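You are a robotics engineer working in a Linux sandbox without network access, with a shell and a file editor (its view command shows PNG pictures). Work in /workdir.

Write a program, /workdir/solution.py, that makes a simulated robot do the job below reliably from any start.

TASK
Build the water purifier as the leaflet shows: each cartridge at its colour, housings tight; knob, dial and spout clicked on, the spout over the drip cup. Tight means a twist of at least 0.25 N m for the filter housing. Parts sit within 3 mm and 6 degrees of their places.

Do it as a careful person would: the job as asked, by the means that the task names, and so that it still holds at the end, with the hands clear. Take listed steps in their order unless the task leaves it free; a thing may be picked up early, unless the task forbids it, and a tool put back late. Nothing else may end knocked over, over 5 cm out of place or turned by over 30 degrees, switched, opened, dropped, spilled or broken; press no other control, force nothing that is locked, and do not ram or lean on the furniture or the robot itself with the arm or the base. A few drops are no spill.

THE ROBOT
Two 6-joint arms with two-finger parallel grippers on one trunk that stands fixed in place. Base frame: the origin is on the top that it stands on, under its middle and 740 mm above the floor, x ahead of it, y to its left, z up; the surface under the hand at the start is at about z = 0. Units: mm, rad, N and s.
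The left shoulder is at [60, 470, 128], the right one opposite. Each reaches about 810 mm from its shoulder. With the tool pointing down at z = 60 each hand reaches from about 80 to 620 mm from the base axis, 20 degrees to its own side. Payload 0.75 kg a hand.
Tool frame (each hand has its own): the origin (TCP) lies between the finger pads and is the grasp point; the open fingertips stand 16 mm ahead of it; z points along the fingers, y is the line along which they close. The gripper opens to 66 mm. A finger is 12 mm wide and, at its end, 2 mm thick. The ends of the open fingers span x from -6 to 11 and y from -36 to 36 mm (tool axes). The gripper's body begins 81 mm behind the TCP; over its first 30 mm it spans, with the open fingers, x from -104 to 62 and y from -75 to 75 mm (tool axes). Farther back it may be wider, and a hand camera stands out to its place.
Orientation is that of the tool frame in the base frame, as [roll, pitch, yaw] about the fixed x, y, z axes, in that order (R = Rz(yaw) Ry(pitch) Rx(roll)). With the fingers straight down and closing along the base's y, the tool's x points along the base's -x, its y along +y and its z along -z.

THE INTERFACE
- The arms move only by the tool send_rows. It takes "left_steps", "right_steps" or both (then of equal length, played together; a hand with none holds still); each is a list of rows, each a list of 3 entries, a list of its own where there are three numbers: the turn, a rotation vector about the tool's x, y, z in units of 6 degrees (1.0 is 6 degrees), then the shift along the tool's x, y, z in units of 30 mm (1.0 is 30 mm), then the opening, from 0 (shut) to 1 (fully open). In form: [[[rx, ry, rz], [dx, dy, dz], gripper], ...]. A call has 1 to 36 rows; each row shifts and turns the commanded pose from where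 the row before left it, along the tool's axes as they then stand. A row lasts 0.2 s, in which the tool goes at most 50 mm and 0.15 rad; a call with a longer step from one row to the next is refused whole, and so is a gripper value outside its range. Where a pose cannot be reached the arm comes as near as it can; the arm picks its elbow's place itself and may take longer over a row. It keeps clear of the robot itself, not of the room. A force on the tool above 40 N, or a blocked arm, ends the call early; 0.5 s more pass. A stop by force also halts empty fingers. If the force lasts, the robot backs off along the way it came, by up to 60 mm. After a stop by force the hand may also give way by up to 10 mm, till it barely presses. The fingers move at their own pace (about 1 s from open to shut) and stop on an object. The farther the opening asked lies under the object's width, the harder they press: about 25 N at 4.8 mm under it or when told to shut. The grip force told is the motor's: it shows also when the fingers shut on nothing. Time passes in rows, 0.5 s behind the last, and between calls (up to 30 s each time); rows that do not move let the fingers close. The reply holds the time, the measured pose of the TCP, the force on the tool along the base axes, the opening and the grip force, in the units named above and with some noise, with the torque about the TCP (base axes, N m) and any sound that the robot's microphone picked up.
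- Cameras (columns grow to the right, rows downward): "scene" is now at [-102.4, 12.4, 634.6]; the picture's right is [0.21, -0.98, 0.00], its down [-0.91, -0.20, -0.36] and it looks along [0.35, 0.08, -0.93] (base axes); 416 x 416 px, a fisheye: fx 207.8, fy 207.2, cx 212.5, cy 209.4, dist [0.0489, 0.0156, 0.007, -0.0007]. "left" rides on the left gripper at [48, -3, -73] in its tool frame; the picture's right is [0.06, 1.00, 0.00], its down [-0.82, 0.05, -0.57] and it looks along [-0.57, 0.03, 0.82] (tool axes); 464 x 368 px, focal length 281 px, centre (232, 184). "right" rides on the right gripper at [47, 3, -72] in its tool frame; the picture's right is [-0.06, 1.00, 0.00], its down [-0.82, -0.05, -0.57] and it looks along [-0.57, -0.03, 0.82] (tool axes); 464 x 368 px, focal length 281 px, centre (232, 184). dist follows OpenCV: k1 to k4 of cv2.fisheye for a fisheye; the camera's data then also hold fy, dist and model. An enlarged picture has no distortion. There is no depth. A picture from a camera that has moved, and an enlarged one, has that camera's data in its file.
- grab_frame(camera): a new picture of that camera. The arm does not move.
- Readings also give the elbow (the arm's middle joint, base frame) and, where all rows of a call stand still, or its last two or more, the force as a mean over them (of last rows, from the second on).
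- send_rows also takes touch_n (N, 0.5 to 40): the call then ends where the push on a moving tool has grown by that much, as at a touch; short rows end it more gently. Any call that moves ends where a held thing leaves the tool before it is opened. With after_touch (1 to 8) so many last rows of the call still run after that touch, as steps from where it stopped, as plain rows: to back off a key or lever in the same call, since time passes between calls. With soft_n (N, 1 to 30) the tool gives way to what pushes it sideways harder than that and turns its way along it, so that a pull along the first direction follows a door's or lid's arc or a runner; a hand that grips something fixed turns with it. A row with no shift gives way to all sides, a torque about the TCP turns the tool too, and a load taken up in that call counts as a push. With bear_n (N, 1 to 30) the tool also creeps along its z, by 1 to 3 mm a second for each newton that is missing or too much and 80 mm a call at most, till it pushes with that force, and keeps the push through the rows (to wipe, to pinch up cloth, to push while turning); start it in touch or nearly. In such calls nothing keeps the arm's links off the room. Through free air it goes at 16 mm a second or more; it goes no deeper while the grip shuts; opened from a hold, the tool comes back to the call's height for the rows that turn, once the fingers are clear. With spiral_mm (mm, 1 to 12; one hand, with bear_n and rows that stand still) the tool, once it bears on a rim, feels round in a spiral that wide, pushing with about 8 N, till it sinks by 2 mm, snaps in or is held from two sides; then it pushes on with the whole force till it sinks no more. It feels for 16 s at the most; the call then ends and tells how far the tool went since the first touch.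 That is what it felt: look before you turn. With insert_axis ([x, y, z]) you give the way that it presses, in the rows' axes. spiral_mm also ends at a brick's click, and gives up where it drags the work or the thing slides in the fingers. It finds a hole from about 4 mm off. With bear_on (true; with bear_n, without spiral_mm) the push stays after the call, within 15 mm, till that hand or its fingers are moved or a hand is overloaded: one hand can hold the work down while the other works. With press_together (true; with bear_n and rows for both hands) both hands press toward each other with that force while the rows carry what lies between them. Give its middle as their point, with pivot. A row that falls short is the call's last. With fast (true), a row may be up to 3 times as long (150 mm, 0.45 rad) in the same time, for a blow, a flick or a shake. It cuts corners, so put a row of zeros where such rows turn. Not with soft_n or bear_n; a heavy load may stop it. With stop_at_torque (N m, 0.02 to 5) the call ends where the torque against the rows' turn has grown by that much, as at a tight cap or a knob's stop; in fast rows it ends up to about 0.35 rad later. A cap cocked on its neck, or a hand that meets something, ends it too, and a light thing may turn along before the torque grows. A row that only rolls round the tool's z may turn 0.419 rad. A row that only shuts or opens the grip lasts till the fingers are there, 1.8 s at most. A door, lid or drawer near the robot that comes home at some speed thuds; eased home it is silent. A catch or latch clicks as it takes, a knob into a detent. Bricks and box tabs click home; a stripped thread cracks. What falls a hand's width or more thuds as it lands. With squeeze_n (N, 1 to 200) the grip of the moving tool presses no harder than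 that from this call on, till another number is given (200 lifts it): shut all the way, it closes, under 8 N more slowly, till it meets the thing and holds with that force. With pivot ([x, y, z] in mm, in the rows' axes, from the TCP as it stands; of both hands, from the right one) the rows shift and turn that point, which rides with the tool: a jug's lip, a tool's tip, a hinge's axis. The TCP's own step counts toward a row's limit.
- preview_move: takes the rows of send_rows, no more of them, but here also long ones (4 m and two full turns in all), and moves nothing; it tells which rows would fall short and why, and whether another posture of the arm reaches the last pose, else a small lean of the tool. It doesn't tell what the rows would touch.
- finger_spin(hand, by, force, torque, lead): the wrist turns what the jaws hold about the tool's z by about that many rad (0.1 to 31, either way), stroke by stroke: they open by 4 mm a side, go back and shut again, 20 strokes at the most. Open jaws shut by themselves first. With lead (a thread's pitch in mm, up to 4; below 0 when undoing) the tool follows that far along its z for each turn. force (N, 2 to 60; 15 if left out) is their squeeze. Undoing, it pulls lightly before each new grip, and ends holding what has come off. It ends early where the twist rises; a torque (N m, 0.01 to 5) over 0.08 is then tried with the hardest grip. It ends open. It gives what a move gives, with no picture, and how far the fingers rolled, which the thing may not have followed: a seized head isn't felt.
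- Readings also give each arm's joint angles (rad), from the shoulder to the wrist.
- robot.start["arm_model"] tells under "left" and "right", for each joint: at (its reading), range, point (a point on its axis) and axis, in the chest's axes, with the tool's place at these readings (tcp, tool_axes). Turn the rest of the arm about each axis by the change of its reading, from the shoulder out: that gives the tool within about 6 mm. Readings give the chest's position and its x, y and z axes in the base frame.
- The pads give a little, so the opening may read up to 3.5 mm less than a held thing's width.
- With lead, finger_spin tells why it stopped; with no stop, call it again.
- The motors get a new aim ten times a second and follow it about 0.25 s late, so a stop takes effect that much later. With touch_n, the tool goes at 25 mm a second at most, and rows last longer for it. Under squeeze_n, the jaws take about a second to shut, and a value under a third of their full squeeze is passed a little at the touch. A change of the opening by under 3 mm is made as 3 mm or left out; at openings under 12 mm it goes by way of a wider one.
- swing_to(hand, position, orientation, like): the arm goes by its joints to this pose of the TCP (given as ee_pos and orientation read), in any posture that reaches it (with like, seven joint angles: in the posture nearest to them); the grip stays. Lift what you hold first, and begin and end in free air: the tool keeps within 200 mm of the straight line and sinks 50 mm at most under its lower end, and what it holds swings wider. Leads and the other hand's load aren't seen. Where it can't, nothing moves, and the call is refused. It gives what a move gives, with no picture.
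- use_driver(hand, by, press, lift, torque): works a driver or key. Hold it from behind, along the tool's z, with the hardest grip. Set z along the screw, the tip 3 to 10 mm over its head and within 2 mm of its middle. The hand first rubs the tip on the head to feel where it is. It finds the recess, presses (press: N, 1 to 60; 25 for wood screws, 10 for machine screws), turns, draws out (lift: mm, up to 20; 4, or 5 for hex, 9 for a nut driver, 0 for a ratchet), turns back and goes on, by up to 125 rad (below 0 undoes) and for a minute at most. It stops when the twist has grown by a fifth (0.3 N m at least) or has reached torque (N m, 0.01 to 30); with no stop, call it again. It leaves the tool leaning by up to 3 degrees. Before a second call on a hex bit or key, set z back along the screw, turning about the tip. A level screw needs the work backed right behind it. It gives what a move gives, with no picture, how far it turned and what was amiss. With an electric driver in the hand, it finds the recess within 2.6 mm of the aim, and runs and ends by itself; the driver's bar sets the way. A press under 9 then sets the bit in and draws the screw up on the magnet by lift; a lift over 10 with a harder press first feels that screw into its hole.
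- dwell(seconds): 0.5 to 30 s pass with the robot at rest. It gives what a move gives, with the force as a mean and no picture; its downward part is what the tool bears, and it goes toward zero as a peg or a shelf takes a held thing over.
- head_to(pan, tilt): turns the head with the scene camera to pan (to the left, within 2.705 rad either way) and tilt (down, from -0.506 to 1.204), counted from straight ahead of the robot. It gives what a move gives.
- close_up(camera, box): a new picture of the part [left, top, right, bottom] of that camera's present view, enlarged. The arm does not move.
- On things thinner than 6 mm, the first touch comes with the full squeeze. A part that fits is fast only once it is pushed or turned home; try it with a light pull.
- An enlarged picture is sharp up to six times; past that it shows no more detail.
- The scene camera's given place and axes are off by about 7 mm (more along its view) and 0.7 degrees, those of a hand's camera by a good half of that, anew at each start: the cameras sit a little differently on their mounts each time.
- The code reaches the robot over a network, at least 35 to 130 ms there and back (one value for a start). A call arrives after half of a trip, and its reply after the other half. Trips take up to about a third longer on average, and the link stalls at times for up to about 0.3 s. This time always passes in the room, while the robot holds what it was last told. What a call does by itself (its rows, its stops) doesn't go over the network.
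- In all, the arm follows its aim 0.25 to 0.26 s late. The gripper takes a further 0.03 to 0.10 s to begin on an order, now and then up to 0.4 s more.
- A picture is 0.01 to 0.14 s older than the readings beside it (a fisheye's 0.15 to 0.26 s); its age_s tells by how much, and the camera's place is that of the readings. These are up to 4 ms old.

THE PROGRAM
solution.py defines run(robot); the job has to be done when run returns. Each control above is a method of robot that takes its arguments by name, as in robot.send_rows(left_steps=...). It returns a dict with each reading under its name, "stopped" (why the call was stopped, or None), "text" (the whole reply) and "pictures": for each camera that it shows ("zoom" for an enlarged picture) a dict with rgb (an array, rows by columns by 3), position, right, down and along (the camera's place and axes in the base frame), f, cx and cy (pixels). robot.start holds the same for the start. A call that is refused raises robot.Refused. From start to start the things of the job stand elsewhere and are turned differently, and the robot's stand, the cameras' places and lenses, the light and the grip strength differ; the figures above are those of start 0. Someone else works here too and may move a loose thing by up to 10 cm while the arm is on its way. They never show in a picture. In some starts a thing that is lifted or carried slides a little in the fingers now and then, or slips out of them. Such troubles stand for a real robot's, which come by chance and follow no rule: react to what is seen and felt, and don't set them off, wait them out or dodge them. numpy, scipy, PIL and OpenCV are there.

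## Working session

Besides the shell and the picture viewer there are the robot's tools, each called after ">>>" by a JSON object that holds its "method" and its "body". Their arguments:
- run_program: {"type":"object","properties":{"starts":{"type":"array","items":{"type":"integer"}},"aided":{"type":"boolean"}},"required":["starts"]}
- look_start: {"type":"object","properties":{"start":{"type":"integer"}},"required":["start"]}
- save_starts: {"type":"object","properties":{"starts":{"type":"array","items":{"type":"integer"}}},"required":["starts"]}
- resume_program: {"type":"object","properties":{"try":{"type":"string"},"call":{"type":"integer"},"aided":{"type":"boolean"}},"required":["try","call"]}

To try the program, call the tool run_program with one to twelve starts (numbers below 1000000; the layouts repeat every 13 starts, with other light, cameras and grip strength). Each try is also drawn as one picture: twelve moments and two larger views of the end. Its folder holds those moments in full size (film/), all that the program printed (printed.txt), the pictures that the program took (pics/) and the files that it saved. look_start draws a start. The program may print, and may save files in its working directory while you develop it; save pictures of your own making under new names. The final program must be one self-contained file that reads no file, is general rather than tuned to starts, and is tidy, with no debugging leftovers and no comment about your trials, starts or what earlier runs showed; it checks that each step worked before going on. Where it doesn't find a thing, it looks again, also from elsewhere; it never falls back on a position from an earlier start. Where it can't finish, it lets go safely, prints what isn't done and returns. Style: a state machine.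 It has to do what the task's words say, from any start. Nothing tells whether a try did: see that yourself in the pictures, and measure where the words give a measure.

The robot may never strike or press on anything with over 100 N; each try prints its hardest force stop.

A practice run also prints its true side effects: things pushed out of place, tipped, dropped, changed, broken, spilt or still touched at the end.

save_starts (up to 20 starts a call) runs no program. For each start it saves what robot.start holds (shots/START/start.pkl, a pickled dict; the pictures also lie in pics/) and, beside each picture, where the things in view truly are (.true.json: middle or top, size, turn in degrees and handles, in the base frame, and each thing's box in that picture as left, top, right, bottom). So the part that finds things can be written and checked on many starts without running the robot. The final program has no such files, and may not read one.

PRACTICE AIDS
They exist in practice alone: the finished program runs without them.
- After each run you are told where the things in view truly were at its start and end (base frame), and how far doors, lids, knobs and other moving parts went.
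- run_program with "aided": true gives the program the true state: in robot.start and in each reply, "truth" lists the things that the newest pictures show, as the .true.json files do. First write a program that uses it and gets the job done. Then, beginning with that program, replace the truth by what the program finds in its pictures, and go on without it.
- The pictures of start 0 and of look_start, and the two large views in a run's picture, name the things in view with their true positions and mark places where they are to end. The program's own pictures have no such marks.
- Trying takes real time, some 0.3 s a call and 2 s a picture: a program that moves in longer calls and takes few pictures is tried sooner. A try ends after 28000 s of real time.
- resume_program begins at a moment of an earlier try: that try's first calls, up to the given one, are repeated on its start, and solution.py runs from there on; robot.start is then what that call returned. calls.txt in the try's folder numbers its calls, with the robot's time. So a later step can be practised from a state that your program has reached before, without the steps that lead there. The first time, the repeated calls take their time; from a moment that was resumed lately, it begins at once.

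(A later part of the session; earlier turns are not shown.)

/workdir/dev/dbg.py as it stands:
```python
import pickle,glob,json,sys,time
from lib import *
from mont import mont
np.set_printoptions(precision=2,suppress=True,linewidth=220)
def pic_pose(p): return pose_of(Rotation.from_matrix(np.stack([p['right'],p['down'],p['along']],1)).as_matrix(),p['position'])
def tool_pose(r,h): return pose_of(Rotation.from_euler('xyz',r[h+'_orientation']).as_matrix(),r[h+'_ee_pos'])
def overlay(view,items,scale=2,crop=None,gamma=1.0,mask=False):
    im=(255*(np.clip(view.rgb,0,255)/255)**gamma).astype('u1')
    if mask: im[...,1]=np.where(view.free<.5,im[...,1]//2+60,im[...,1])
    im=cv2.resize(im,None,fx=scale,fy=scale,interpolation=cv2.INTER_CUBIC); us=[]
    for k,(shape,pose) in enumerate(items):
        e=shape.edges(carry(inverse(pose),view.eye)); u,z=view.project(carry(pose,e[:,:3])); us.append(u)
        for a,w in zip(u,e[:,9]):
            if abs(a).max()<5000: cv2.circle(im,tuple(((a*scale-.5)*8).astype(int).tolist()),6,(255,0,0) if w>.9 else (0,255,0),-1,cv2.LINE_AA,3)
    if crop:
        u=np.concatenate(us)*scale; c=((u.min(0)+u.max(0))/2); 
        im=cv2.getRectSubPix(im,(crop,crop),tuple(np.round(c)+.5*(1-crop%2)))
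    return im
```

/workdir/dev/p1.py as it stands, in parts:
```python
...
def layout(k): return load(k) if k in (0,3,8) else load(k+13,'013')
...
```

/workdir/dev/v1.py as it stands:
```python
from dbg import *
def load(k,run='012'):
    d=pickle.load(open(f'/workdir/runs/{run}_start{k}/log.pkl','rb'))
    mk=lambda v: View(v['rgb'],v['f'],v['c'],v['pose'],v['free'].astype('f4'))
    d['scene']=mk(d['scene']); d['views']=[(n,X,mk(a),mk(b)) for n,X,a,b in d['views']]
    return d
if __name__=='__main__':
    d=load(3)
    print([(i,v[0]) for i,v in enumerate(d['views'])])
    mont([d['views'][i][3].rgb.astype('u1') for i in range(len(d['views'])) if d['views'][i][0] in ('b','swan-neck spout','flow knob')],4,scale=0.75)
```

```bash
cd /workdir/dev; cat src/50_planning.py src/55_bench.py
```

```text
# ---------------------------------------------------------------- planning

TIP_POINTS, FINGER_POINTS = 24, 84  # so many of the hand's points lie on the fingertips and on the fingers
BACK_OFF = 60.0  # along the fingers, before a grasp and after a release
HOVER = 10.0  # under a part that waits over its place


def clearance(points, solids, limit=60.0):
    """The least distance of each set of points (..., n, 3) from the solids, up to the limit."""
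    least = np.full(points.shape[:-2], limit)
    flat = points.reshape(-1, 3)
    if not len(flat):
        return least
    low, high = flat.min(0) - limit, flat.max(0) + limit
    for solid in solids:
        middle, size = solid.pose[:3, 3], np.linalg.norm(solid.half)
        if np.all(middle + size > low) and np.all(middle - size < high):
            least = np.minimum(least, solid.distance(points).min(-1))
    return least


def surface_points(shape):
    """Points over the outside of a shape's cylinders."""
    points = []
    for solid in shape.solids:
        radius, half = solid.half
        rings = grid(np.arange(10) * 36 * DEG, np.linspace(-half, half, 2 + int(half / 10)))
        points.append(carry(solid.pose, np.c_[radius * np.cos(rings[:, 0]), radius * np.sin(rings[:, 0]), rings[:, 1]]))
    return np.concatenate(points)


def spread_over(poses, points):
    return points @ np.swapaxes(poses[..., :3, :3], -1, -2) + poses[..., None, :3, 3]


def arm_clearance(arm, q, points, solids):
    """Room of the hand's points and of the arm's links from the solids and the table."""
    elbow, wrist, tool = arm.links(q)
    hand = spread_over(tool, points)
    links = elbow[..., None, :] + np.linspace(0, 1, 8)[:, None] * (wrist - elbow)[..., None, :]
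    return np.min([clearance(hand, solids), hand[..., 2].min(-1), clearance(links, solids, 100) - 38], 0)


def plan_path(arm, goal, points, solids, margin=35.0):
    """Corners of a way through joint space that keeps a margin, except near its own ends."""
    start = arm.joints
    ends = np.array([start, goal])
    end_room = arm_clearance(arm, ends, points, solids)
    end_points = spread_over(arm.forward(ends), points[::12])
    random = np.random.default_rng(0)

    def is_free(a, b):
        q = np.linspace(a, b, 3 + int(np.abs(b - a) @ (45, 45, 30, 16, 16, 9)))
        spots = spread_over(arm.forward(q), points[::12])
        gone = np.linalg.norm(spots[:, None] - end_points, axis=-1).max(-1)
        needed = np.minimum(margin, (end_room - 3 + 0.25 * np.maximum(gone - 20, 0)).min(1))
        return np.all(arm_clearance(arm, q, points, solids) >= needed)

    def raised(q, up, back):
        pose = arm.forward(q)
        inward = unit((arm.shoulder - pose[:3, 3]) * (1, 1, 0))
        lifted, room = arm.solve(shifted(pose, up * UP + back * inward))
        return lifted if room > 0 and np.abs(lifted - q).max() < 1.2 else q - np.array([0, up / 520, 0, 0, 0, 0])

    if is_free(start, goal):
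        return [start, goal]
    lifts = [(0, 0), (50, 0), (100, 0), (100, 50), (160, 0), (170, 70), (240, 50), (300, 100)]
    exits = [[(up, q) for up, back in lifts for q in [raised(end, up, back)] if not up or is_free(end, q)]
             for end in ends]
    for _, a, b in sorted(((i + j, a, b) for i, a in exits[0] for j, b in exits[1]), key=lambda way: way[0]):
        if is_free(a, b):
            return [start, a, b, goal]
    trees = [[[end, q] for _, q in found] for end, found in zip(ends, exits)]
    for attempt in range(500):
        grown, other = trees[attempt % 2], trees[1 - attempt % 2]
        branch = grown[random.integers(len(grown))]
        q = branch[-1] + random.normal((0, -0.1, 0, 0, 0, 0), (0.15, 0.15, 0.2, 0.2, 0.25, 0.4))
        if arm.solve(arm.forward(q))[1] < 0 or q[4] < 0.3 or not is_free(branch[-1], q):
            continue
        grown.append(branch + [q])
        for far in sorted(other, key=lambda way: way[-1][1])[:2]:
            if is_free(q, far[-1]):
                way = grown[-1] + far[::-1]
                return way[::-1] if attempt % 2 else way
    if margin > 12:
        return plan_path(arm, goal, points, solids, margin / 2)
    raise Trouble("no free way for the arm")


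@cache
def grasps_of(kind):
    """Tool poses in a part's own frame, with what each costs."""
    slim = kind.past == 0
    leans = np.array([0, 8, 16, 24, 32, 40] + ([] if slim else [48, 56, 65, 75, 85, 95])) * DEG
    leans = np.r_[leans, -leans[1:]]
    bearings = [0.0] if kind.shape.round else np.arange(24) * 15 * DEG
    bearings, leans, aside = grid(bearings, leans, np.unique([-kind.wall, kind.wall])).T
    axes = tool_axes(bearings, leans)
    pads = PINCH - kind.past * UP + slim * 2.75 * np.sign(leans)[:, None] * X_AXIS + aside[:, None] * Y_AXIS
    heights = kind.hold + slim * 2.5 * np.abs(np.sin(leans))
    grasps = pose_of(axes, heights[:, None] * UP - (axes @ pads[..., None])[..., 0])
    beside = kind.shape.solids[2:]
    fits = clearance(spread_over(grasps, hand_points(kind.width)[FINGER_POINTS:]), kind.shape.solids) > 8
    for opening in np.linspace(kind.width + 2, spread_for(kind), 4):
        fits &= clearance(spread_over(grasps, hand_points(opening)), beside) > 0
    return grasps[fits], np.abs(leans[fits])


def spread_for(kind):
    return min(kind.width + (10 if kind.wall else 26), FULL_OPENING)


def lift_for(kind):
    return 45.0 if kind is SWAN_NECK else 25.0


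def backed(tool, distance=BACK_OFF):
    return shifted(tool, -distance * tool[..., :3, 2])


def stance_quality(arm, tools, rise, opening, solids):
    """How well the arm can stand at tool poses, come to them along the fingers and rise from
    them: from 0 to 2, or minus infinity if it cannot."""
    ways = np.stack([tools, backed(tools), shifted(tools, rise * UP), backed(tools, BACK_OFF / 2),
                     shifted(tools, rise / 2 * UP)], 1)
    q, room = arm.solve(ways)
    room = room.min(1)
    able = (room > 0) & (np.ptp(q, axis=1).max(1) < 1.0)
    quality = np.full(len(tools), -np.inf)
    if able.any():
        points = hand_points(opening)
        tips = spread_over(shifted(tools[able], 6 * UP), points[:TIP_POINTS])
        tips = np.minimum(clearance(tips, solids), tips[..., 2].min(-1))
        rest = arm_clearance(arm, q[able], points[TIP_POINTS:], solids).min(1)
        twist = np.abs(q[able, 0, 3]) * 0.15 + np.abs(q[able, 0, 5]) * 0.05
        quality[able] = np.where((tips > 4) & (rest > 5),
                                 np.minimum(room[able] / 0.3, 1) ** 0.5 + np.minimum(rest / 25, 1) - twist, -np.inf)
    return quality


def stances(arm, kind, pose, grasps, rise, solids):
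    """For each grasp of a part at a pose: the best tool pose and its quality."""
    spins = np.eye(4)[None]
    if kind.shape.round:
        upward = pose[2, :2]
        lying = np.linalg.norm(upward) > 0.5
        angles = np.arctan2(upward[1], upward[0]) + np.arange(0, 360, 180 if lying else 10) * DEG
        spins = pose_of(turn(2, angles))
    tools = pose @ spins @ grasps[:, None]
    quality = stance_quality(arm, tools.reshape(-1, 4, 4), rise, spread_for(kind), solids).reshape(len(grasps), -1)
    best = quality.argmax(1)
    return tools[np.arange(len(grasps)), best], quality.max(1)


# ------------------------------------------------------------------- bench

SPIN_STEP = 7.5 * DEG  # between the tool's poses along a screwing stroke
PITCH = 4.0
LOOSE = 62.0  # the opening at which the fingers go back round a housing


@dataclass
class Move:
    """One carrying of a part: the hand, the tool's poses at both ends, and where the part goes."""
    arm: Arm
    take: np.ndarray
    put: np.ndarray
    goal: np.ndarray
    merit: float
    to_seat: bool = True


class Bench:
    """What is known of the table and of the things on it."""

    def __init__(self, arms, base):
        self.arms, self.base = arms, base
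        self.parts = leaflet_steps()
        self.fixtures = {"mast": [box((-150, -50, 0), (25, 50, 700))]}

    def solids(self, *without):
        solids = [solid.placed(self.base) for solid in BASE.solids]
        solids += [solid for group in self.fixtures.values() for solid in group]
        return solids + [solid for part in self.parts if part.pose is not None and part not in without
                         for solid in part.solids]

    def move_base(self, base):
        for part in self.parts:
            if part.home:
                part.pose = base @ inverse(self.base) @ part.pose
        self.base = base

    def options(self, part, pose, rise):
        """Per arm: for each grasp of the part at this pose, the best tool pose and its quality."""
        grasps, _ = grasps_of(part.kind)
        return [stances(arm, part.kind, pose, grasps, rise, self.solids(part)) for arm in self.arms]

    def best_move(self, part, takes, puts, goal):
        _, leans = grasps_of(part.kind)
        moves = []
        for arm, (take, a), (put, b) in zip(self.arms, takes, puts):
            merit = np.minimum(a, b) + 0.2 * np.maximum(a, b) - (3.0 if part.kind.wall else 0.6) * leans
            i = merit.argmax()
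            moves.append(Move(arm, take[i], put[i], goal, merit[i]))
        return max(moves, key=lambda move: move.merit)

    def free_spots(self, part):
        """Places on the table where the part could stand for a change of hand or of grasp."""
        spots = grid(np.arange(190, 520, 20.0), np.arange(-460, 461, 20.0))
        column = np.concatenate([np.repeat(spots[:, None], 2, 1), np.tile([[[5], [60]]], (len(spots), 1, 1))], -1)
        room = clearance(column, self.solids(part), 110) - part.kind.shape.radius
        chosen = []
        for i in np.argsort(np.abs(spots[:, 1]) / 8 - room):
            if room[i] > 22 and all(np.linalg.norm(spots[i] - other) > 75 for other in chosen):
                chosen.append(spots[i])
        return [pose_of(place=(*spot, 0)) for spot in chosen[:14]]

    def plan(self, part):
        """The next carrying of a part: to its seat if a hand can, else to a spot from where one can."""
        goal = self.base @ part.seat
        puts = self.options(part, shifted(goal, UP * part.kind.drop), part.kind.entry + HOVER - part.kind.drop)
        alike = [other for other in self.parts if other.kind is part.kind and not other.home
                 and other.pose is not None and (other is part or part.kind is not FILTER)]
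        ways = []
        for other in alike:
            takes = self.options(other, other.pose, lift_for(part.kind))
            ways.append((self.best_move(part, takes, puts, goal), other, takes))
        move, chosen, _ = max(ways, key=lambda way: way[0].merit)
        if move.merit < 0.4 and part.kind.shape.round:
            best = move.merit + 0.5
            for spot in self.free_spots(part):
                there = self.options(part, spot, lift_for(part.kind))
                onward = self.best_move(part, there, puts, goal).merit
                for _, other, takes in ways:
                    first = self.best_move(part, takes, there, spot)
                    if min(first.merit, onward) > best:
                        best, move, chosen, first.to_seat = min(first.merit, onward), first, other, False
        if move.merit == -np.inf:
            raise Trouble(f"no hand can bring the {part.name} to its place")
        part.pose, chosen.pose = chosen.pose, part.pose
        return move

    def plan_stroke(self, part):
        """The hand and the row of tool poses that turn a housing farthest, as upright as they can."""
        seat = self.base @ part.seat
        solids = self.solids(part)
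        top = seat[:3, 3] + UP * (BOWL.drop + HOUSING.height)
        bearings = -np.arange(0, 4 * np.pi, SPIN_STEP)
        points = hand_points(LOOSE)
        ways = []
        for lean, depth in grid(np.array([0, 4, -4, 8, -8, 13, -13, 20, -20]) * DEG, (14, 26, 38, 50, 60)):
            tools = pose_of(tool_axes(bearings, lean), top - depth * UP)
            for arm in self.arms:
                q, room = arm.solve(tools)
                able = (room > 0) & (np.abs(q[:, 5] - arm.offsets[5]) < 2.9)
                if not able.any():
                    continue
                able &= arm_clearance(arm, arm.solve(shifted(tools, -BOWL.drop * UP))[0], points, solids) > 5
                able &= clearance(spread_over(tools, points[FINGER_POINTS:]),
                                  [cylinder(27, 0, top[2], top[:2])]) > 7
                joined = able[:-1] & able[1:] & (np.abs(np.diff(q, axis=0)).max(1) < 0.4)
                enters = arm.solve(shifted(tools, UP * (depth + 25)))[1] > -0.1
                for first in np.flatnonzero(able[:len(tools) // 2]):
                    count = np.argmin(np.r_[joined[first:first + 36], False])
                    merit = np.log(count + 0.01) - 5 * abs(lean) - depth / 80 + min(room[first], 0.2)
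                    ways.append((merit, arm, tools[first:first + count + 1]))
        merit, arm, stroke = max(ways, key=lambda way: way[0], default=(0, None, []))
        if len(stroke) < 5:
            raise Trouble(f"no hand can turn the {part.name}")
        return arm, stroke
```

```bash
cd /workdir/dev; cat src/60_survey.py t_cal.py t4.py e1.py build.py
```

```text
# ------------------------------------------------------------- head camera

def fisheye_pixels(picture, points):
    c = carry(inverse(camera_pose(picture)), points)
    angle = np.arctan2(np.hypot(c[:, 0], c[:, 1]), c[:, 2])
    bent = angle * np.polyval([*picture["dist"][::-1], 1], angle ** 2)
    return (picture["cx"], picture["cy"]) + unit(c[:, :2]) * bent[:, None] * (picture["f"], picture["fy"])


class HeadCamera:
    """Joins enlarged pictures into one view that looks straight down from the head."""
    area = np.array([(-20.0, -720.0), (720.0, 660.0)])
    tile = 340.0

    def __init__(self, rig):
        self.rig = rig
        self.correction = np.eye(4)
        self.turn_to(0.0, 1.0)

    def turn_to(self, pan, tilt):
        self.rig.take(self.rig.robot.head_to(pan=pan, tilt=tilt))
        self.rig.take(self.rig.robot.dwell(seconds=0.5))
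        self.wide = self.rig.robot.grab_frame(camera="scene")["pictures"]["scene"]

    def look(self, area=None):
        low, high = self.area if area is None else np.clip(area, *self.area)
        camera = camera_pose(self.wide) @ self.correction
        eye = camera[:3, 3]
        size = np.ceil(high - low).astype(int)[::-1]
        overhead = pose_of(np.array([[0, -1, 0], [-1, 0, 0], [0, 0, -1]]), eye)
        centre = (high - eye[:2])[::-1]
        pixels = grid(np.arange(size[1]) + 0.5, np.arange(size[0]) + 0.5).reshape(size[1], size[0], 2)
        table = np.dstack([high - pixels, np.zeros(size[::-1])]).astype(np.float32)
        total, weights = np.zeros((size[1], size[0], 3), np.float32), np.zeros((size[1], size[0], 1), np.float32)
        counts = np.ceil((high - low) / (self.tile * 1.1)).astype(int)
        half = (high - low) / counts / 2
        middles = low + half * (1 + 2 * grid(*map(np.arange, counts)))
        for middle in middles[np.argsort(np.abs(middles[:, 1]) + 0.01 * middles[:, 0])]:
            corners = np.c_[middle + (half + 25) * grid((-1, 0, 1), (-1, 0, 1)), np.zeros(9)]
            outline = fisheye_pixels(self.wide, corners)
            side = min(np.ptp(outline, axis=0).max(), 300)
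            corner = np.clip((outline.min(0) + outline.max(0) - side) / 2, 0, self.wide["rgb"].shape[0] - side)
            window = np.round(np.r_[corner, corner + side]).astype(int).tolist()
            picture = self.rig.robot.close_up(camera="scene", box=window)["pictures"]["zoom"]
            tile = View(picture["rgb"], picture["f"], (picture["cx"], picture["cy"]), camera)
            spots = tile.project(table)[0].astype(np.float32)
            colours = cv2.remap(tile.rgb, spots - 0.5, None, cv2.INTER_CUBIC)
            border = np.minimum(spots, np.subtract(tile.rgb.shape[1::-1], spots)).min(-1, keepdims=True)
            weight = (np.clip(border - 3, 0, 60) ** 2).astype(np.float32)
            shared = (weight[..., 0] > 0) & (weights[..., 0] > 0)
            if shared.sum() > 500:
                colours *= np.median((total[shared] / weights[shared] + 1) / (colours[shared] + 1), axis=0)
            total += colours * weight
            weights += weight
        free = cv2.erode((weights[..., 0] > 0).astype(np.float32), np.ones((7, 7)))
        return View(total / np.maximum(weights, 1e-6), eye[2], centre, overhead, free)


def find_base(view):
    """The purifier's base in an overhead view, by its likeness to a white slab with labels and heads."""
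    cell = 3.0
    grey = cv2.resize(view.rgb.min(2), None, fx=1 / cell, fy=1 / cell, interpolation=cv2.INTER_AREA)
    grey = cv2.copyMakeBorder(grey, 40, 40, 40, 40, cv2.BORDER_CONSTANT, value=float(np.median(grey)))
    spots = -grid(span(62, 1), span(62, 1)) * cell * (1 - DECK / view.eye[2])
    found = []
    for yaw in np.arange(0, 360, 4) * DEG:
        p = spots @ turn(2, yaw)[:2, :2]
        shade = np.where((np.abs(p) < BASE.half).all(1), 1.0, 0.45)
        for head in BASE.heads:
            shade[np.linalg.norm(p - head[:2], axis=1) < 25] = 0.5
        for label in BASE.labels[1:]:
            shade[(np.abs(p - label[:2]) < (33, 8)).all(1)] = 0.2
        near = (np.abs(p) < np.add(BASE.half, 12)).all(1)
        pattern = ((shade - shade[near].mean()) * near).reshape(125, 125).astype(np.float32)
        likeness = cv2.matchTemplate(grey, pattern, cv2.TM_CCORR)
        row, column = np.unravel_index(likeness.argmax(), likeness.shape)
        ray = view.rays((np.array([column, row]) + 62.5 - 40) * cell)
        place = view.eye + ray * (DECK - view.eye[2]) / ray[2] - DECK * UP
        found.append((likeness.max(), pose_of(turn(2, yaw), place)))
    found.sort(key=lambda item: -item[0])
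    fits = [fit_shape([view], BASE, pose, [0.015, 0.015, 0.1, 20, 20, 8], 9) for _, pose in found[:8]]
    return max(fits, key=lambda fit: fit.found * fit.visible)


def level(pose, height=0.0):
    return pose_of(turn(2, heading(pose)), (*pose[:2, 3], height))


# ------------------------------------------------------------- calibration

class Calibration:
    """Finds the offsets of the joints and the cameras' true places from sightings of the
    purifier's base and of the fingers."""
    arm_spread = np.array([0.02, 0.006, 0.006, 0.06, 0.04, 0.06, 0.007, 0.007, 0.007, 4, 4, 6, 4, 2.5, 1.5])
    head_spread = np.array([0.012, 0.012, 0.012, 7, 7, 10])
    slack = np.array([0.003, 0.003, 0.003, 0.5, 0.5, 0.5])

    def __init__(self, arms, head, view, fit):
        self.arms, self.head = arms, head
        self.head_camera = camera_pose(head.wide)
        self.sightings = []
        self.first_base = self.base = level(fit.pose)
        self.state = np.zeros(39)
        self.add(None, None, self.head_camera @ head.correction, fit)

    def add(self, arm, joints, camera, fit):
        """Notes a fit: of the base, or of the fingers if an arm but no joints are given."""
        lever = np.eye(6)
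        lever[3:, :3] = -np.cross(np.eye(3), fit.pose[:3, 3] - carry(camera, UP * 150))
        doubt = np.linalg.inv(fit.information / 4 + np.diag([1, 1, 1, 1e-4, 1e-4, 1e-4]))
        if joints is not None:
            doubt += lever @ np.diag(self.slack ** 2) @ lever.T
        whiten = np.linalg.inv(np.linalg.cholesky(doubt))
        self.sightings.append((arm, joints, camera, fit.pose, whiten))

    def apply(self, state):
        for i, arm in enumerate(self.arms):
            x = state[15 * i:15 * i + 15] * self.arm_spread
            arm.offsets, arm.mount, arm.shoulder = x[:6], nudged(arm.told_mount, x[6:12]), arm.told_shoulder + x[12:]
        self.head.correction = inverse(self.head_camera) @ nudged(self.head_camera, state[30:36] * self.head_spread)
        self.base = nudged(self.first_base, np.r_[0, 0, state[36] * 0.1, state[37:] * 40, 0])

    def misses(self, state):
        self.apply(state)
        misses = [state]
        for arm, joints, camera, seen, whiten in self.sightings:
            if arm is None:
                relative = inverse(self.head_camera @ self.head.correction) @ self.base
            elif joints is None:
                relative = inverse(arm.mount)
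            else:
                relative = inverse(arm.forward(joints + arm.offsets) @ arm.mount) @ self.base
            miss = whiten @ step_between(seen, camera @ relative)
            misses.append(miss / (1 + miss @ miss / 40) ** 0.3)
        return np.concatenate(misses)

    def solve(self):
        self.state = least_squares(self.misses, self.state, max_nfev=12).x
        self.apply(self.state)

    def see_fingers(self, arm):
        picture = arm.rig.robot.grab_frame(camera=arm.side)["pictures"][arm.side]
        view = View(picture["rgb"], picture["f"], (picture["cx"], picture["cy"]), arm.mount)
        fingers = Fingers(arm.opening)
        guesses = pose_of(place=grid(span(14, 1.5), span(12, 1.5), span(18, 2)))
        fits = [fit_shape([view], fingers, pose, [0.007] * 3 + [6] * 3, 3, expected=np.eye(4))
                for pose in best_poses(view, fingers, guesses, 2.0, 3, 3)]
        fit = max(fits, key=lambda fit: fit.found)
        if fit.found > 0.7:
            self.add(arm, None, view.pose, fit)
        return fit.found > 0.7

    def see_base(self, arm, doubt):
        """Looks at the base from where the arm is; doubt is how far off (rad) the camera may point."""
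        view = arm.look()
        turns = grid(span(doubt, 0.015), span(doubt, 0.015), span(doubt, 0.035)) @ view.pose[:3, :3].T
        about = pose_of(place=view.eye - 60 * view.pose[:3, 2])
        guesses = about @ pose_of(rotation(turns)) @ inverse(about) @ self.base
        fits = [fit_shape([view], BASE, pose, [0.1] * 3 + [20] * 3, 7)
                for pose in best_poses(view, BASE, guesses, 2.0, 3, 6)]
        fit = max(fits, key=lambda fit: fit.found * fit.visible)
        good = fit.found > 0.6 and fit.visible > 0.25
        if good:
            self.add(arm, arm.read_joints, view.pose, fit)
            self.solve()
        return good


def park(arm):
    T=pose_of(tool_axes(0,0),arm.shoulder+[230,-arm.sign*30,170])
    arm.rest(); arm.travel([arm.joints,arm.solve(T)[0]])
def keep(v): return dict(rgb=v.rgb.clip(0,255).astype('u1'),f=v.f,c=v.centre,pose=v.pose,free=v.free.astype('u1'))
def calibrate(robot):
    rig=Rig(robot); t0=time.time()
    for a in rig.arms: park(a)
    head=HeadCamera(rig); v=head.look(); fit=find_base(v); say('base',fit.pose[:3,3],heading(fit.pose)/DEG,fit.found,fit.visible,time.time()-t0)
    cal=Calibration(rig.arms,head,v,fit)
    for a in rig.arms: say('fingers',cal.see_fingers(a))
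    cal.solve()
    for a in rig.arms:
        n=0
        for lean,roll,dist,u in ((0.2,0,260,0),(0.1,1.3,210,-50),(0.1,-1.3,210,50),(-0.55,2.6,220,0),(-0.55,-2.6,220,0),(0.45,0,240,0),(-0.2,0,260,0)):
            X=carry(cal.base,[u,0,24]); az=np.arctan2(*(X-a.shoulder)[1::-1])
            for extra in (0,.15,.3,.45,.6):
                R=turn(2,az)@turn(1,-extra)@turn(2,-az)@tool_axes(az+roll,lean)
                T=pose_of(R,X-R@(a.mount[:3,3]+a.mount[:3,:3]@unit(np.array([0,-.2,1]))*dist))
                q,room=a.solve(T)
                if room>0.05 and carry(T,hand_points(66))[:,2].min()>110 and carry(T,hand_points(66))[:,0].max()<530: break
            else: say('skip',lean,roll); continue
            solids=[box((100,-650,0),(650,650,60)),box((150,-650,0),(650,-90,140)),box((545,-300,0),(700,300,280))]
            a.travel(plan_path(a,q,hand_points(66),solids))
            ok=cal.see_base(a,[.16,.08,.05][min(n,2)]); n+=ok
            say(a.side,ok,extra,a.offsets*100,step_between(a.told_mount,a.mount)*[100,100,100,1,1,1],cal.base[:2,3],heading(cal.base)/DEG,round(time.time()-t0),rig.reading['t'])
        T=pose_of(tool_axes(0,0),a.shoulder+[230,-a.sign*30,170]); a.travel(plan_path(a,a.solve(T)[0],hand_points(66),solids))
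    say('miss',np.linalg.norm(cal.misses(cal.state)[39:].reshape(-1,6),axis=1),cal.state[30:36],[a.shoulder-a.told_shoulder for a in rig.arms])
    return rig,head,cal
def setup(robot):
    robot=SPY[0]=Spy(robot); rig,head,cal=calibrate(robot)
    head.turn_to(0,1.0); T=list(robot.truth); bench=Bench(rig.arms,cal.base)
    fix=cal.base@inverse(true_pose([t for t in T if 'base' in t['name']][0]))
    for p in bench.parts:
        n={'spout':'swan-neck spout'}.get(p.name,p.name.rstrip(' 123')); t=[t for t in T if t['name']==n][0]; T.remove(t); p.pose=fix@true_pose(t)
    bench.fixtures['board']=[cylinder(48,0,13,p.pose[:2,3]) for p in bench.parts[:3]]
    bench.fixtures['peg']=[s.placed(bench.parts[-1].pose@inverse(SPOUT_ON_PEG)) for s in PEG_BLOCK.solids]
    bench.fixtures['leaflet']=[box((560,-250,0),(700,250,260))]
    return Job(rig,head,bench)
def resume(robot,path):
    SPY[0]=Spy(robot); job,state,n=_U(open(path,'rb')).load(); SPY[0].n=n; job.rig.sounds=[]; job.rig.take(robot.start)
    for p,n in zip(job.bench.parts,leaflet_steps()): p.seat=n.seat
    return job,state
def run(robot):
    job,state=resume(robot,'/workdir/runs/024_start14/s0556_choose.pkl')
    drive(job,state)
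    for a in job.rig.arms: job.park(a)
    job.head.turn_to(0,1.0); say(SPY[0].truth)
import glob,sys,re
src=''.join(open(f).read() for f in sorted(glob.glob('/workdir/dev/src/*.py')))
open('/workdir/dev/lib.py','w').write(src+'\ndef say(*a): print(*a)\ndef show(*a): pass\n')
if sys.argv[1:]==['final']:
    src=''.join(l for l in src.splitlines(True) if not l.rstrip().endswith('#dev'))
    open('/workdir/solution.py','w').write(src.rstrip()+'\n')
elif len(sys.argv)>1:
    open('/workdir/solution.py','w').write(src.rstrip()+'\n'+''.join('\n\n'+open(f).read() for f in sys.argv[1:]))
```

```bash
cd /workdir/dev; cat src/80_job.py t_spy.py p1.py
```

```text
# ----------------------------------------------------------------- the job

class Job:
    """The state machine. Each state is a method that returns the next state."""

    def __init__(self, rig, head, bench):
        self.rig, self.head, self.bench = rig, head, bench
        self.part = self.move = self.grip = None

    @property
    def arm(self):
        return self.move.arm

    # moving about

    def go(self, arm, pose, *without):
        """Takes a hand, with what it holds, to a pose through free air."""
        if not arm.aim_known:
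            arm.rest()
        points = hand_points(arm.opening)
        if self.grip is not None and arm is self.arm:
            points, without = np.vstack([points, carry(self.grip, surface_points(self.part.kind.shape))]), (self.part,)
        arm.travel(plan_path(arm, arm.solve(pose)[0], points, self.bench.solids(*without)))

    def park(self, arm):
        rest = pose_of(tool_axes(0, 0), arm.told_shoulder + (230, -30 * arm.sign, 170))
        if np.linalg.norm(step_between(arm.pose, rest)[3:]) > 30:
            self.go(arm, rest)

    # looking

    def close_look(self, shape, pose):
        """A wide and an enlarged picture of a shape by the working hand."""
        middle = carry(pose, UP * shape.height / 2)
        away = np.linalg.norm(middle - carry(self.arm.pose, self.arm.mount[:3, 3]))
        zoom = min(0.95 * away / np.hypot(2 * shape.radius, shape.height), 4)
        return [self.arm.look()] + ([self.arm.look(middle, zoom)] if zoom > 1.3 else [])

    def sight(self, part, doubt):
        """Fits a part that lies within so many mm of where it is thought to be."""
        shape, views = part.kind.shape, self.close_look(part.kind.shape, part.pose)
        upright = shape.round and part.pose[2, 2] > 0.9
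        turns = [0.0] if upright else span(0.1, 0.025)
        steps = grid([0], [0], turns, span(doubt, 1.5), span(doubt, 1.5), span(2, 2))
        about = pose_of(place=part.middle)
        guesses = nudged(about, steps) @ inverse(about) @ part.pose
        fits = [fit_shape(views, shape, pose, [0.006, 0.006, 0.03, 4, 4, 2], 2.5, self.bench.solids(part))
                for pose in best_poses(views[0], shape, guesses, 1.5, 4, 2.5)]
        fit = max(fits, key=lambda fit: fit.found)
        say('sight', part.name, 'found %.2f vis %.2f' % (fit.found, fit.visible), step_between(part.pose, fit.pose) / [DEG, DEG, DEG, 1, 1, 1]); show('sight', views[-1], [(shape, fit.pose)])  #dev
        return fit

    def measure_grip(self):
        """Finds how the part sits in the fingers."""
        shape, tool = self.part.kind.shape, self.arm.pose
        views = self.close_look(shape, tool @ self.grip)
        pinch = carry(inverse(self.grip), PINCH)
        held = About(shape, pinch)
        sway = 0.05 if self.part.kind.wall else 0.015
        fit = fit_shape(views, held, tool @ self.grip @ pose_of(place=pinch), [sway, 0.04, sway, 2, 0.7, 2], 3,
                        axes=tool[:3, :3])
        grip = inverse(tool) @ fit.pose @ pose_of(place=-pinch)
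        say('grip found %.2f vis %.2f' % (fit.found, fit.visible), step_between(self.grip, grip) / [DEG, DEG, DEG, 1, 1, 1], 'opening', self.arm.opening); show('grip', views[-1], [(shape, tool @ grip)])  #dev
        self.grip = grip
        return fit

    def measure_base(self):
        """Where the part's seat is, by the hand that holds the part over it."""
        view, seat = self.arm.look(), self.part.seat
        self.part.pose = self.arm.pose @ self.grip
        shape = About(BASE, seat[:3, 3])
        blockers = [solid for part in self.bench.parts if part.home or part is self.part for solid in part.solids]
        expected = self.bench.base @ pose_of(place=seat[:3, 3])
        fit = fit_shape([view], shape, expected, [0.003, 0.003, 0.005, 1.2, 1.2, 0.7], 3.5, blockers)
        say('base found %.2f vis %.2f' % (fit.found, fit.visible), step_between(expected, fit.pose) / [DEG, DEG, DEG, 1, 1, 1], 'sd', np.sqrt(np.diag(np.linalg.inv(fit.information + np.diag([1e5, 1e5, 4e4, .1, .1, 2]))))[3:]); show('base', view, [(shape, fit.pose)])  #dev
        return fit.pose @ pose_of(seat[:3, :3])

    def tool_for(self, goal):
        """The tool's pose that has the held part at a goal."""
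        if not self.part.kind.shape.round:
            return goal @ inverse(self.grip)
        axes = self.move.put[:3, :3]
        axes = swing(axes @ self.grip[:3, 2], goal[:3, 2]) @ axes
        return pose_of(axes, goal[:3, 3] - axes @ self.grip[:3, 3])

    def held_miss(self):
        """How far the held part's foot is from its goal."""
        return (self.arm.pose @ self.grip)[:3, 3] - self.move.goal[:3, 3]

    # states

    def choose(self):
        self.part = next((part for part in self.bench.parts if not part.home), None)
        return self.plan if self.part else None

    def plan(self):
        self.move = self.bench.plan(self.part)
        say('PLAN', self.part.name, self.arm.side, 'merit %.2f' % self.move.merit, 'seat' if self.move.to_seat else self.move.goal[:2, 3], 'leans', angle_between(self.move.take[:3, 2], -UP) / DEG, angle_between(self.move.put[:3, 2], -UP) / DEG)  #dev
        return self.approach

    def approach(self):
        for arm in self.rig.arms:
            if arm is not self.arm:
                self.park(arm)
        self.arm.set_jaw(spread_for(self.part.kind))
        self.go(self.arm, backed(self.move.take))
        return self.locate

    def locate(self):
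        fit = self.sight(self.part, 12)
        if fit.found < 0.4:
            raise Trouble(f"the {self.part.name} is not where it was")
        self.move.take = fit.pose @ inverse(self.part.pose) @ self.move.take
        if self.part.kind.shape.round and self.part.pose[2, 2] > 0.9:
            self.move.take = shifted(self.part.pose @ inverse(fit.pose) @ self.move.take, fit.pose[:3, 3] - self.part.pose[:3, 3])
            fit.pose[:3, :3] = self.part.pose[:3, :3]
        self.part.pose = fit.pose
        return self.grasp

    def grasp(self):
        arm, kind, take = self.arm, self.part.kind, self.move.take
        arm.glide(backed(take, 38))
        arm.settle(backed(take, 38), 2.5)
        arm.glide(take, 45)
        error = arm.settle(take, 1.0)
        self.grip = inverse(arm.pose) @ self.part.pose
        arm.set_jaw(0, kind.squeeze)
        say('grasp err %.1f' % error, 'opening', arm.opening, 'force', arm.reads('finger_force'), 'shift', step_between(self.part.pose, arm.pose @ self.grip)[3:])  #dev
        self.grip[1, 3] += carry(inverse(take) @ self.part.pose - self.grip, UP * kind.hold)[1]
        return self.lift

    def lift(self):
        self.arm.glide(shifted(self.arm.pose, UP * lift_for(self.part.kind)), 40)
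        self.measure_grip()
        return self.bring

    def bring(self):
        rise = self.part.kind.entry + HOVER if self.move.to_seat else lift_for(self.part.kind)
        self.go(self.arm, shifted(self.tool_for(self.move.goal), UP * rise))
        return self.align

    def align(self):
        if self.part.kind is not BOWL:
            self.measure_grip()
        if self.move.to_seat:
            self.move.goal = self.measure_base()
        if self.part.kind is SEAL:
            return self.hook_ring
        over = shifted(self.tool_for(self.move.goal), UP * (self.part.kind.entry * self.move.to_seat + 4))
        self.arm.glide(over, 30)
        error = self.arm.settle(over, 0.5, self.grip[:3, 3], 9)
        say('aligned %.1f' % error, self.held_miss())  #dev
        return self.insert

    def hook_ring(self):
        """Dips the ring's free side over the head, draws it against the head and lowers the held side."""
        arm, goal = self.arm, self.move.goal
        tool = self.tool_for(goal)
        side = unit((carry(tool, PINCH) - goal[:3, 3]) * (1, 1, 0))
        wall = pose_of(place=goal[:3, 3] + side * SEAL.wall)

        def at(height, beyond, tilt):
            step = np.r_[np.cross(side, UP) * tilt * DEG, UP * (SEAL.entry + height) - side * beyond]
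            return nudged(wall, step) @ inverse(wall) @ tool

        def where(tag): P = arm.pose @ self.grip; d = P[:3, 3] - goal[:3, 3]; say(tag, 'beyond %.1f lat %.1f near h %.1f tilt %.1f' % (-d @ side, d @ np.cross(UP, side), d[2] - 16 + 27 * np.sin(np.arcsin(-P[:3, 2] @ side)), np.arcsin(-P[:3, 2] @ side) / DEG), arm.reads('contact_force'))  #dev
        arm.glide(at(10, 2.5, 7), 30)
        arm.settle(at(10, 2.5, 7), 1.0, self.grip[:3, 3]); where('over')
        arm.follow(arm.line(at(1.5, 2.5, 7), 15), learn=False); where('dip')
        arm.follow(arm.line(at(1.5, -2, 7), 10), learn=False); where('pull')
        arm.follow(arm.line(at(-3.5, -1, 3), 10), learn=False); where('down')
        return self.release

    def descend(self, height):
        """Lowers the held part till its foot is so far over its goal. Returns how much is left of the way."""
        target = shifted(self.arm.pose, UP * (height - self.held_miss()[2]))
        self.arm.follow(self.arm.line(target, 22), learn=False, touch_n=20)
        say('down to %.0f' % height, self.held_miss(), self.arm.reads('contact_force'))  #dev
        return self.held_miss()[2] - height

    def insert(self):
        arm, kind = self.arm, self.part.kind
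        if not self.move.to_seat:
            self.descend(-2)
            return self.release
        heard = len(self.rig.sounds)
        for height in sorted({max(kind.entry - 7, kind.drop - 2), kind.drop - 2}, reverse=True):
            if self.descend(height) > 4:
                stopped = arm.press(max(kind.push, 8), 0.6, spiral_mm=5)
                say('spiral', stopped, self.held_miss(), arm.reads('contact_force'))  #dev
        if kind.push > 20 and "snap" not in self.rig.sounds[heard:]:
            stopped = arm.press(kind.push)
            say('press', stopped, self.held_miss(), arm.reads('contact_force'))  #dev
        say('sounds', self.rig.sounds[heard:])  #dev
        return self.release

    def release(self):
        arm = self.arm
        self.part.pose = arm.pose @ self.grip
        arm.set_jaw(spread_for(self.part.kind))
        self.grip = None
        arm.glide(backed(arm.pose), 60)
        return self.inspect

    def inspect(self):
        self.part.pose = self.move.goal
        fit = self.sight(self.part, 5)
        if self.move.to_seat and self.part.kind is BOWL:
            return self.seize
        self.part.home = self.move.to_seat
        return self.choose

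    def seize(self):
        """Takes a housing that stands on its thread from above."""
        self.move.arm, self.stroke = self.bench.plan_stroke(self.part)
        for arm in self.rig.arms:
            if arm is not self.arm:
                self.park(arm)
        arm, first = self.arm, self.stroke[0]
        say('stroke', arm.side, len(self.stroke), first[:3, 3], angle_between(first[:3, 2], -UP) / DEG)  #dev
        over = shifted(first, UP * (self.move.goal[2, 3] + HOUSING.height + 40 - first[2, 3]))
        arm.set_jaw(FULL_OPENING)
        self.go(arm, over)
        arm.settle(over, 2)
        arm.glide(first, 40)
        arm.settle(first, 1.5)
        self.turned = 0.0
        return self.screw

    def screw(self):
        """One stroke of the wrist."""
        arm, count = self.arm, len(self.stroke) - 1
        if self.turned < 13.5:
            count, pace = min(count, int(np.ceil((13.6 - self.turned) / SPIN_STEP))), 0.14
        else:
            pace = 0.03
        sunk = (self.turned + SPIN_STEP * np.arange(count + 1)) * PITCH / (2 * np.pi)
        path = arm.solve(shifted(self.stroke[:count + 1], -UP * sunk[:, None]))[0]
        arm.set_jaw(0)
        before = arm.pose
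        ticks = np.linspace(0, count, int(count * SPIN_STEP / pace) + 2)[1:]
        stopped = arm.follow(np.stack([np.interp(ticks, np.arange(count + 1), q) for q in path.T], 1), learn=False,
                             stop_at_torque=0.15)
        self.turned += (np.arctan2(*before[1::-1, 1]) - np.arctan2(*arm.pose[1::-1, 1]) + 0.3) % (2 * np.pi) - 0.3
        say('screw', stopped, 'turned %.2f' % self.turned, arm.reads('moment'), arm.opening)  #dev
        if stopped:
            return self.tighten
        arm.set_jaw(LOOSE)
        arm.follow(arm.solve(shifted(self.stroke[count::-1], -UP * sunk[-1]))[0])
        return self.screw

    def tighten(self):
        arm = self.arm
        for _ in range(10):
            about = -UP @ arm.pose[:3, :3]
            arm.send([[(about * 0.02 / (6 * DEG)).tolist(), [0, 0, 0], 0.0]] + [[[0, 0, 0], [0, 0, 0], 0.0]] * 3)
            say('twist', arm.reads('moment'), arm.joints[5])  #dev
            if arm.reads("moment")[2] > 0.55:
                break
        arm.set_jaw(FULL_OPENING)
        arm.rest()
        arm.glide(shifted(arm.pose, UP * (self.move.goal[2, 3] + HOUSING.height + 40 - arm.pose[2, 3])), 60)
        self.part.home = True
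        return self.choose


import pickle, time, sys
LOG=open('log.txt','w',buffering=1)
TXT=open('texts.txt','w',buffering=1)
np.set_printoptions(precision=2,suppress=True,linewidth=220)
def say(*a):
    print(*a,file=LOG); print('#',*a,file=TXT)
class Spy:
    def __init__(s,robot,n=0): s.r=robot; s.n=n; s.start=robot.start; s.Refused=robot.Refused; s.truth=robot.start.get('truth')
    def __getattr__(s,name):
        fn=getattr(s.r,name)
        def call(**kw):
            try: r=fn(**kw)
            except s.Refused as e:
                print('REFUSED',name,e,file=TXT); raise
            s.n+=1
            if r.get('truth'): s.truth=r['truth']
            short={k:(len(v) if k.endswith('steps') else np.round(v,2).tolist() if isinstance(v,(list,float)) else v) for k,v in kw.items()}
            text=r['text'] if name not in('grab_frame','close_up') else ''
            keep=[l for l in text.split('\n') if not l.startswith(('left_','right_','chest','head pan','t:'))]
            print(s.n,name,short,r.get('t'),'|'.join(keep),file=TXT)
            return r
        return call
import os, io
SPY=[None]
def show(tag,view,items):
    im=cv2.resize((255*(np.clip(view.rgb,0,255)/255)**.8).astype('u1'),None,fx=1.25,fy=1.25,interpolation=cv2.INTER_CUBIC)
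    for shape,pose in items:
        e=shape.edges(carry(inverse(pose),view.eye)); P=carry(pose,e[:,:3]); u=view.project(P)[0]
        for a,w,ok in zip(u,e[:,9],view.shows(P)):
            if ok: cv2.circle(im,tuple(((a*1.25-.5)*8).astype(int).tolist()),5,(255,0,0) if w>.9 else (0,255,0),-1,cv2.LINE_AA,3)
    cv2.imwrite('v%04d_%s.jpg'%(SPY[0].n,tag),im[...,::-1])
def _shared():
    return {k:v for k,v in globals().items() if isinstance(v,(Kind,Lathe,SwanNeck,Slab,PurifierBase))}
class _P(pickle.Pickler):
    def persistent_id(s,o):
        if isinstance(o,Spy): return 'robot'
        if isinstance(o,View): return 'view'
        if isinstance(o,(Kind,Lathe,SwanNeck,Slab,PurifierBase)):
            for k,v in _shared().items():
                if v is o: return k
        if isinstance(o,type) and globals().get(o.__name__) is o and o.__module__==Job.__module__: return o.__name__
class _U(pickle.Unpickler):
    def persistent_load(s,k): return SPY[0] if k=='robot' else None if k=='view' else globals()[k]
def save_state(job,state):
    r=job.rig.reading; job.rig.reading={k:v for k,v in r.items() if k not in('pictures','truth')}
    with open('s%04d_%s.pkl'%(SPY[0].n,state),'wb') as f: _P(f).dump((job,state,SPY[0].n))
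    job.rig.reading=r
def load_state(robot,path):
    SPY[0]=Spy(robot); job,state,n=_U(open(path,'rb')).load(); SPY[0].n=n; job.rig.take(robot.start); return job,state
def true_pose(t):
    c=np.array(t['centre'],float); yaw=t['yaw']*DEG
    if 'swan' in t['name']:
        R=turn(2,yaw-np.pi/2)@turn(1,t['tilt']*DEG); return pose_of(R,c-R@[31,0,62.5])
    if t['tilt']>45:
        R=turn(2,yaw)@turn(1,t['tilt']*DEG); return pose_of(R,c-R[:,2]*t['size'][2]/2)
    return pose_of(turn(2,yaw),[*c[:2],t['foot_top_z'][0]])
def truth_of(name):
    T=SPY[0].truth or []; b=[t for t in T if 'base' in t['name']]
    if not b: return ''
    B=inverse(true_pose(b[0]))
    return ' ; '.join('%s z%s tilt %s yaw %d'%(carry(B,t['centre'])[:2].round(),t['foot_top_z'],t['tilt'],t['yaw']-b[0]['yaw']) for t in T if name in t['name'] and np.all(np.abs(carry(B,t['centre'])[:2])<(170,80)))+' base %s %s'%(b[0]['centre'],b[0]['yaw'])
def drive(job,state,until=None):
    state=getattr(job,state)
    while state:
        save_state(job,state.__name__)
        if until and until(job,state.__name__): return
        say('--',SPY[0].n,state.__name__,round(job.rig.reading['t']))
        name=state.__name__; state=state()
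        if name in('inspect','tighten'): say('TRUTH',truth_of(job.part.name.rstrip(' 123')))
from v1 import *
st=pickle.load(open('/workdir/shots/0/start.pkl','rb'))
def layout(k): return load(k) if k in (0,3,8) else load(k+13,'013')
def truth(k): return layout(k)['truth']
class FakeRig:
    def __init__(s,start): s.reading=start; s.arms=[Arm(s,'left'),Arm(s,'right')]
def true_pose(t):
    c=np.array(t['centre'],float); yaw=t['yaw']*DEG
    if 'spout' in t['name'] and 'swan' in t['name']:
        R=turn(2,yaw-np.pi/2)@turn(1,t['tilt']*DEG); return pose_of(R,c-R@[31,0,62.5])
    if t['tilt']>45:
        R=turn(2,yaw)@turn(1,t['tilt']*DEG); return pose_of(R,c-R[:,2]*t['size'][2]/2)
    return pose_of(turn(2,yaw),[*c[:2],t['foot_top_z'][0]])
def true_parts(T):
    parts=leaflet_steps(); T=list(T)
    for p in parts:
        n={'spout':'swan-neck spout'}.get(p.name,p.name.rstrip(' 123')); t=[t for t in T if t['name']==n][0]; T.remove(t); p.pose=true_pose(t)
    b=[t for t in T if 'base' in t['name']][0]
    return parts,true_pose(b)
if __name__=='__main__':
  rig=FakeRig(st)
  for k in map(int,sys.argv[1:]):
    parts,B=true_parts(truth(k)); out=[]; t0=time.time()
    for p in parts:
        solids=[s.placed(B) for s in BASE.solids]+[s for o in parts if o is not p for s in o.solids]
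        G,lean=grasps_of(p.kind); best=(-9,); info=''
        for a in rig.arms:
            A=stances(a,p.kind,p.pose,G,45 if p.kind is SWAN_NECK else 25,solids)[1]; C=stances(a,p.kind,B@p.seat,G,p.kind.entry+10,solids)[1]
            q=np.minimum(A,C)+.2*np.maximum(A,C)-.6*lean; i=q.argmax(); info+=a.side[0]+'%d/%d'%((A>-9).sum(),(C>-9).sum())
            if q[i]>best[0]: best=(q[i],a.side[0],lean[i]/DEG,min(A[i],C[i]))
        out.append(p.name.split()[-1 if p.name[-1] not in '123e' or 'grille' in p.name else 0][:2]+':'+('%s%d(%.1f)'%best[1:] if best[0]>-9 else '['+info+']')); p.pose=B@p.seat
    print(k,' '.join(out),round(time.time()-t0),flush=True)
```

```bash
cd /workdir/dev; cat v1.py; sed -i 's/XXXX/XXXX/' src/20_shapes.py; python3 - <<'E'
from p1 import *
L=layout(1); print(L.keys()); print({k:(v.shape if hasattr(v,'shape') else v) for k,v in L['scene'].items()})
for t in L['truth']: print(t)
cv2.imwrite('/tmp/a.jpg',L['scene']['rgb'][...,::-1])
E
tail -20 /workdir/runs/025_start14/log.txt
```

```text
from dbg import *
def load(k,run='012'):
    d=pickle.load(open(f'/workdir/runs/{run}_start{k}/log.pkl','rb'))
    mk=lambda v: View(v['rgb'],v['f'],v['c'],v['pose'],v['free'].astype('f4'))
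    d['scene']=mk(d['scene']); d['views']=[(n,X,mk(a),mk(b)) for n,X,a,b in d['views']]
    return d
if __name__=='__main__':
    d=load(3)
    print([(i,v[0]) for i,v in enumerate(d['views'])])
    mont([d['views'][i][3].rgb.astype('u1') for i in range(len(d['views'])) if d['views'][i][0] in ('b','swan-neck spout','flow knob')],4,scale=0.75)
dict_keys(['scene', 'views', 'base', 'truth'])
-- 616 lift 1225
grip found 0.79 vis 0.80 [-0.2  -0.4   0.08  0.2  -0.15  1.52] opening 34.3
-- 619 bring 1227
-- 620 align 1233
grip found 0.70 vis 0.80 [-0.07 -0.06  0.03 -0.06  0.01  0.05] opening 34.3
base found 0.84 vis 0.09 [-0.07 -0.05  0.15 -0.84 -0.69  0.43] sd [0.23 0.26 0.45]
aligned 0.4 [-0.1  -0.17 28.6 ]
-- 625 insert 1236
down to 18 [ 0.59  0.51 18.11] [1.6, 0.1, -0.8]
down to -2 [ 0.04 -0.52  0.27] [-1.6, 2.5, 2.0]
sounds []
-- 627 release 1241
-- 629 inspect 1244
sight spout collar found 0.78 vis 0.48 [ 0.17 -0.07 -0.   -0.33 -0.02  0.46]
TRUTH [127.  35.] z[26.0, 36.0] tilt 0 yaw 23 base [243.0, -9.0, 28.0] 87.0
-- 631 choose 1244
-- 631 plan 1244
PLAN spout right merit 1.24 seat leans 16.479738594556434 15.999999999999993
-- 631 approach 1244
-- 634 locate 1255Traceback (most recent call last):
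  File "<stdin>", line 2, in <module>
AttributeError: 'View' object has no attribute 'items'
```

View /tmp/a.jpg

```text
The path /tmp/a.jpg does not exist. Please provide a valid path.
```

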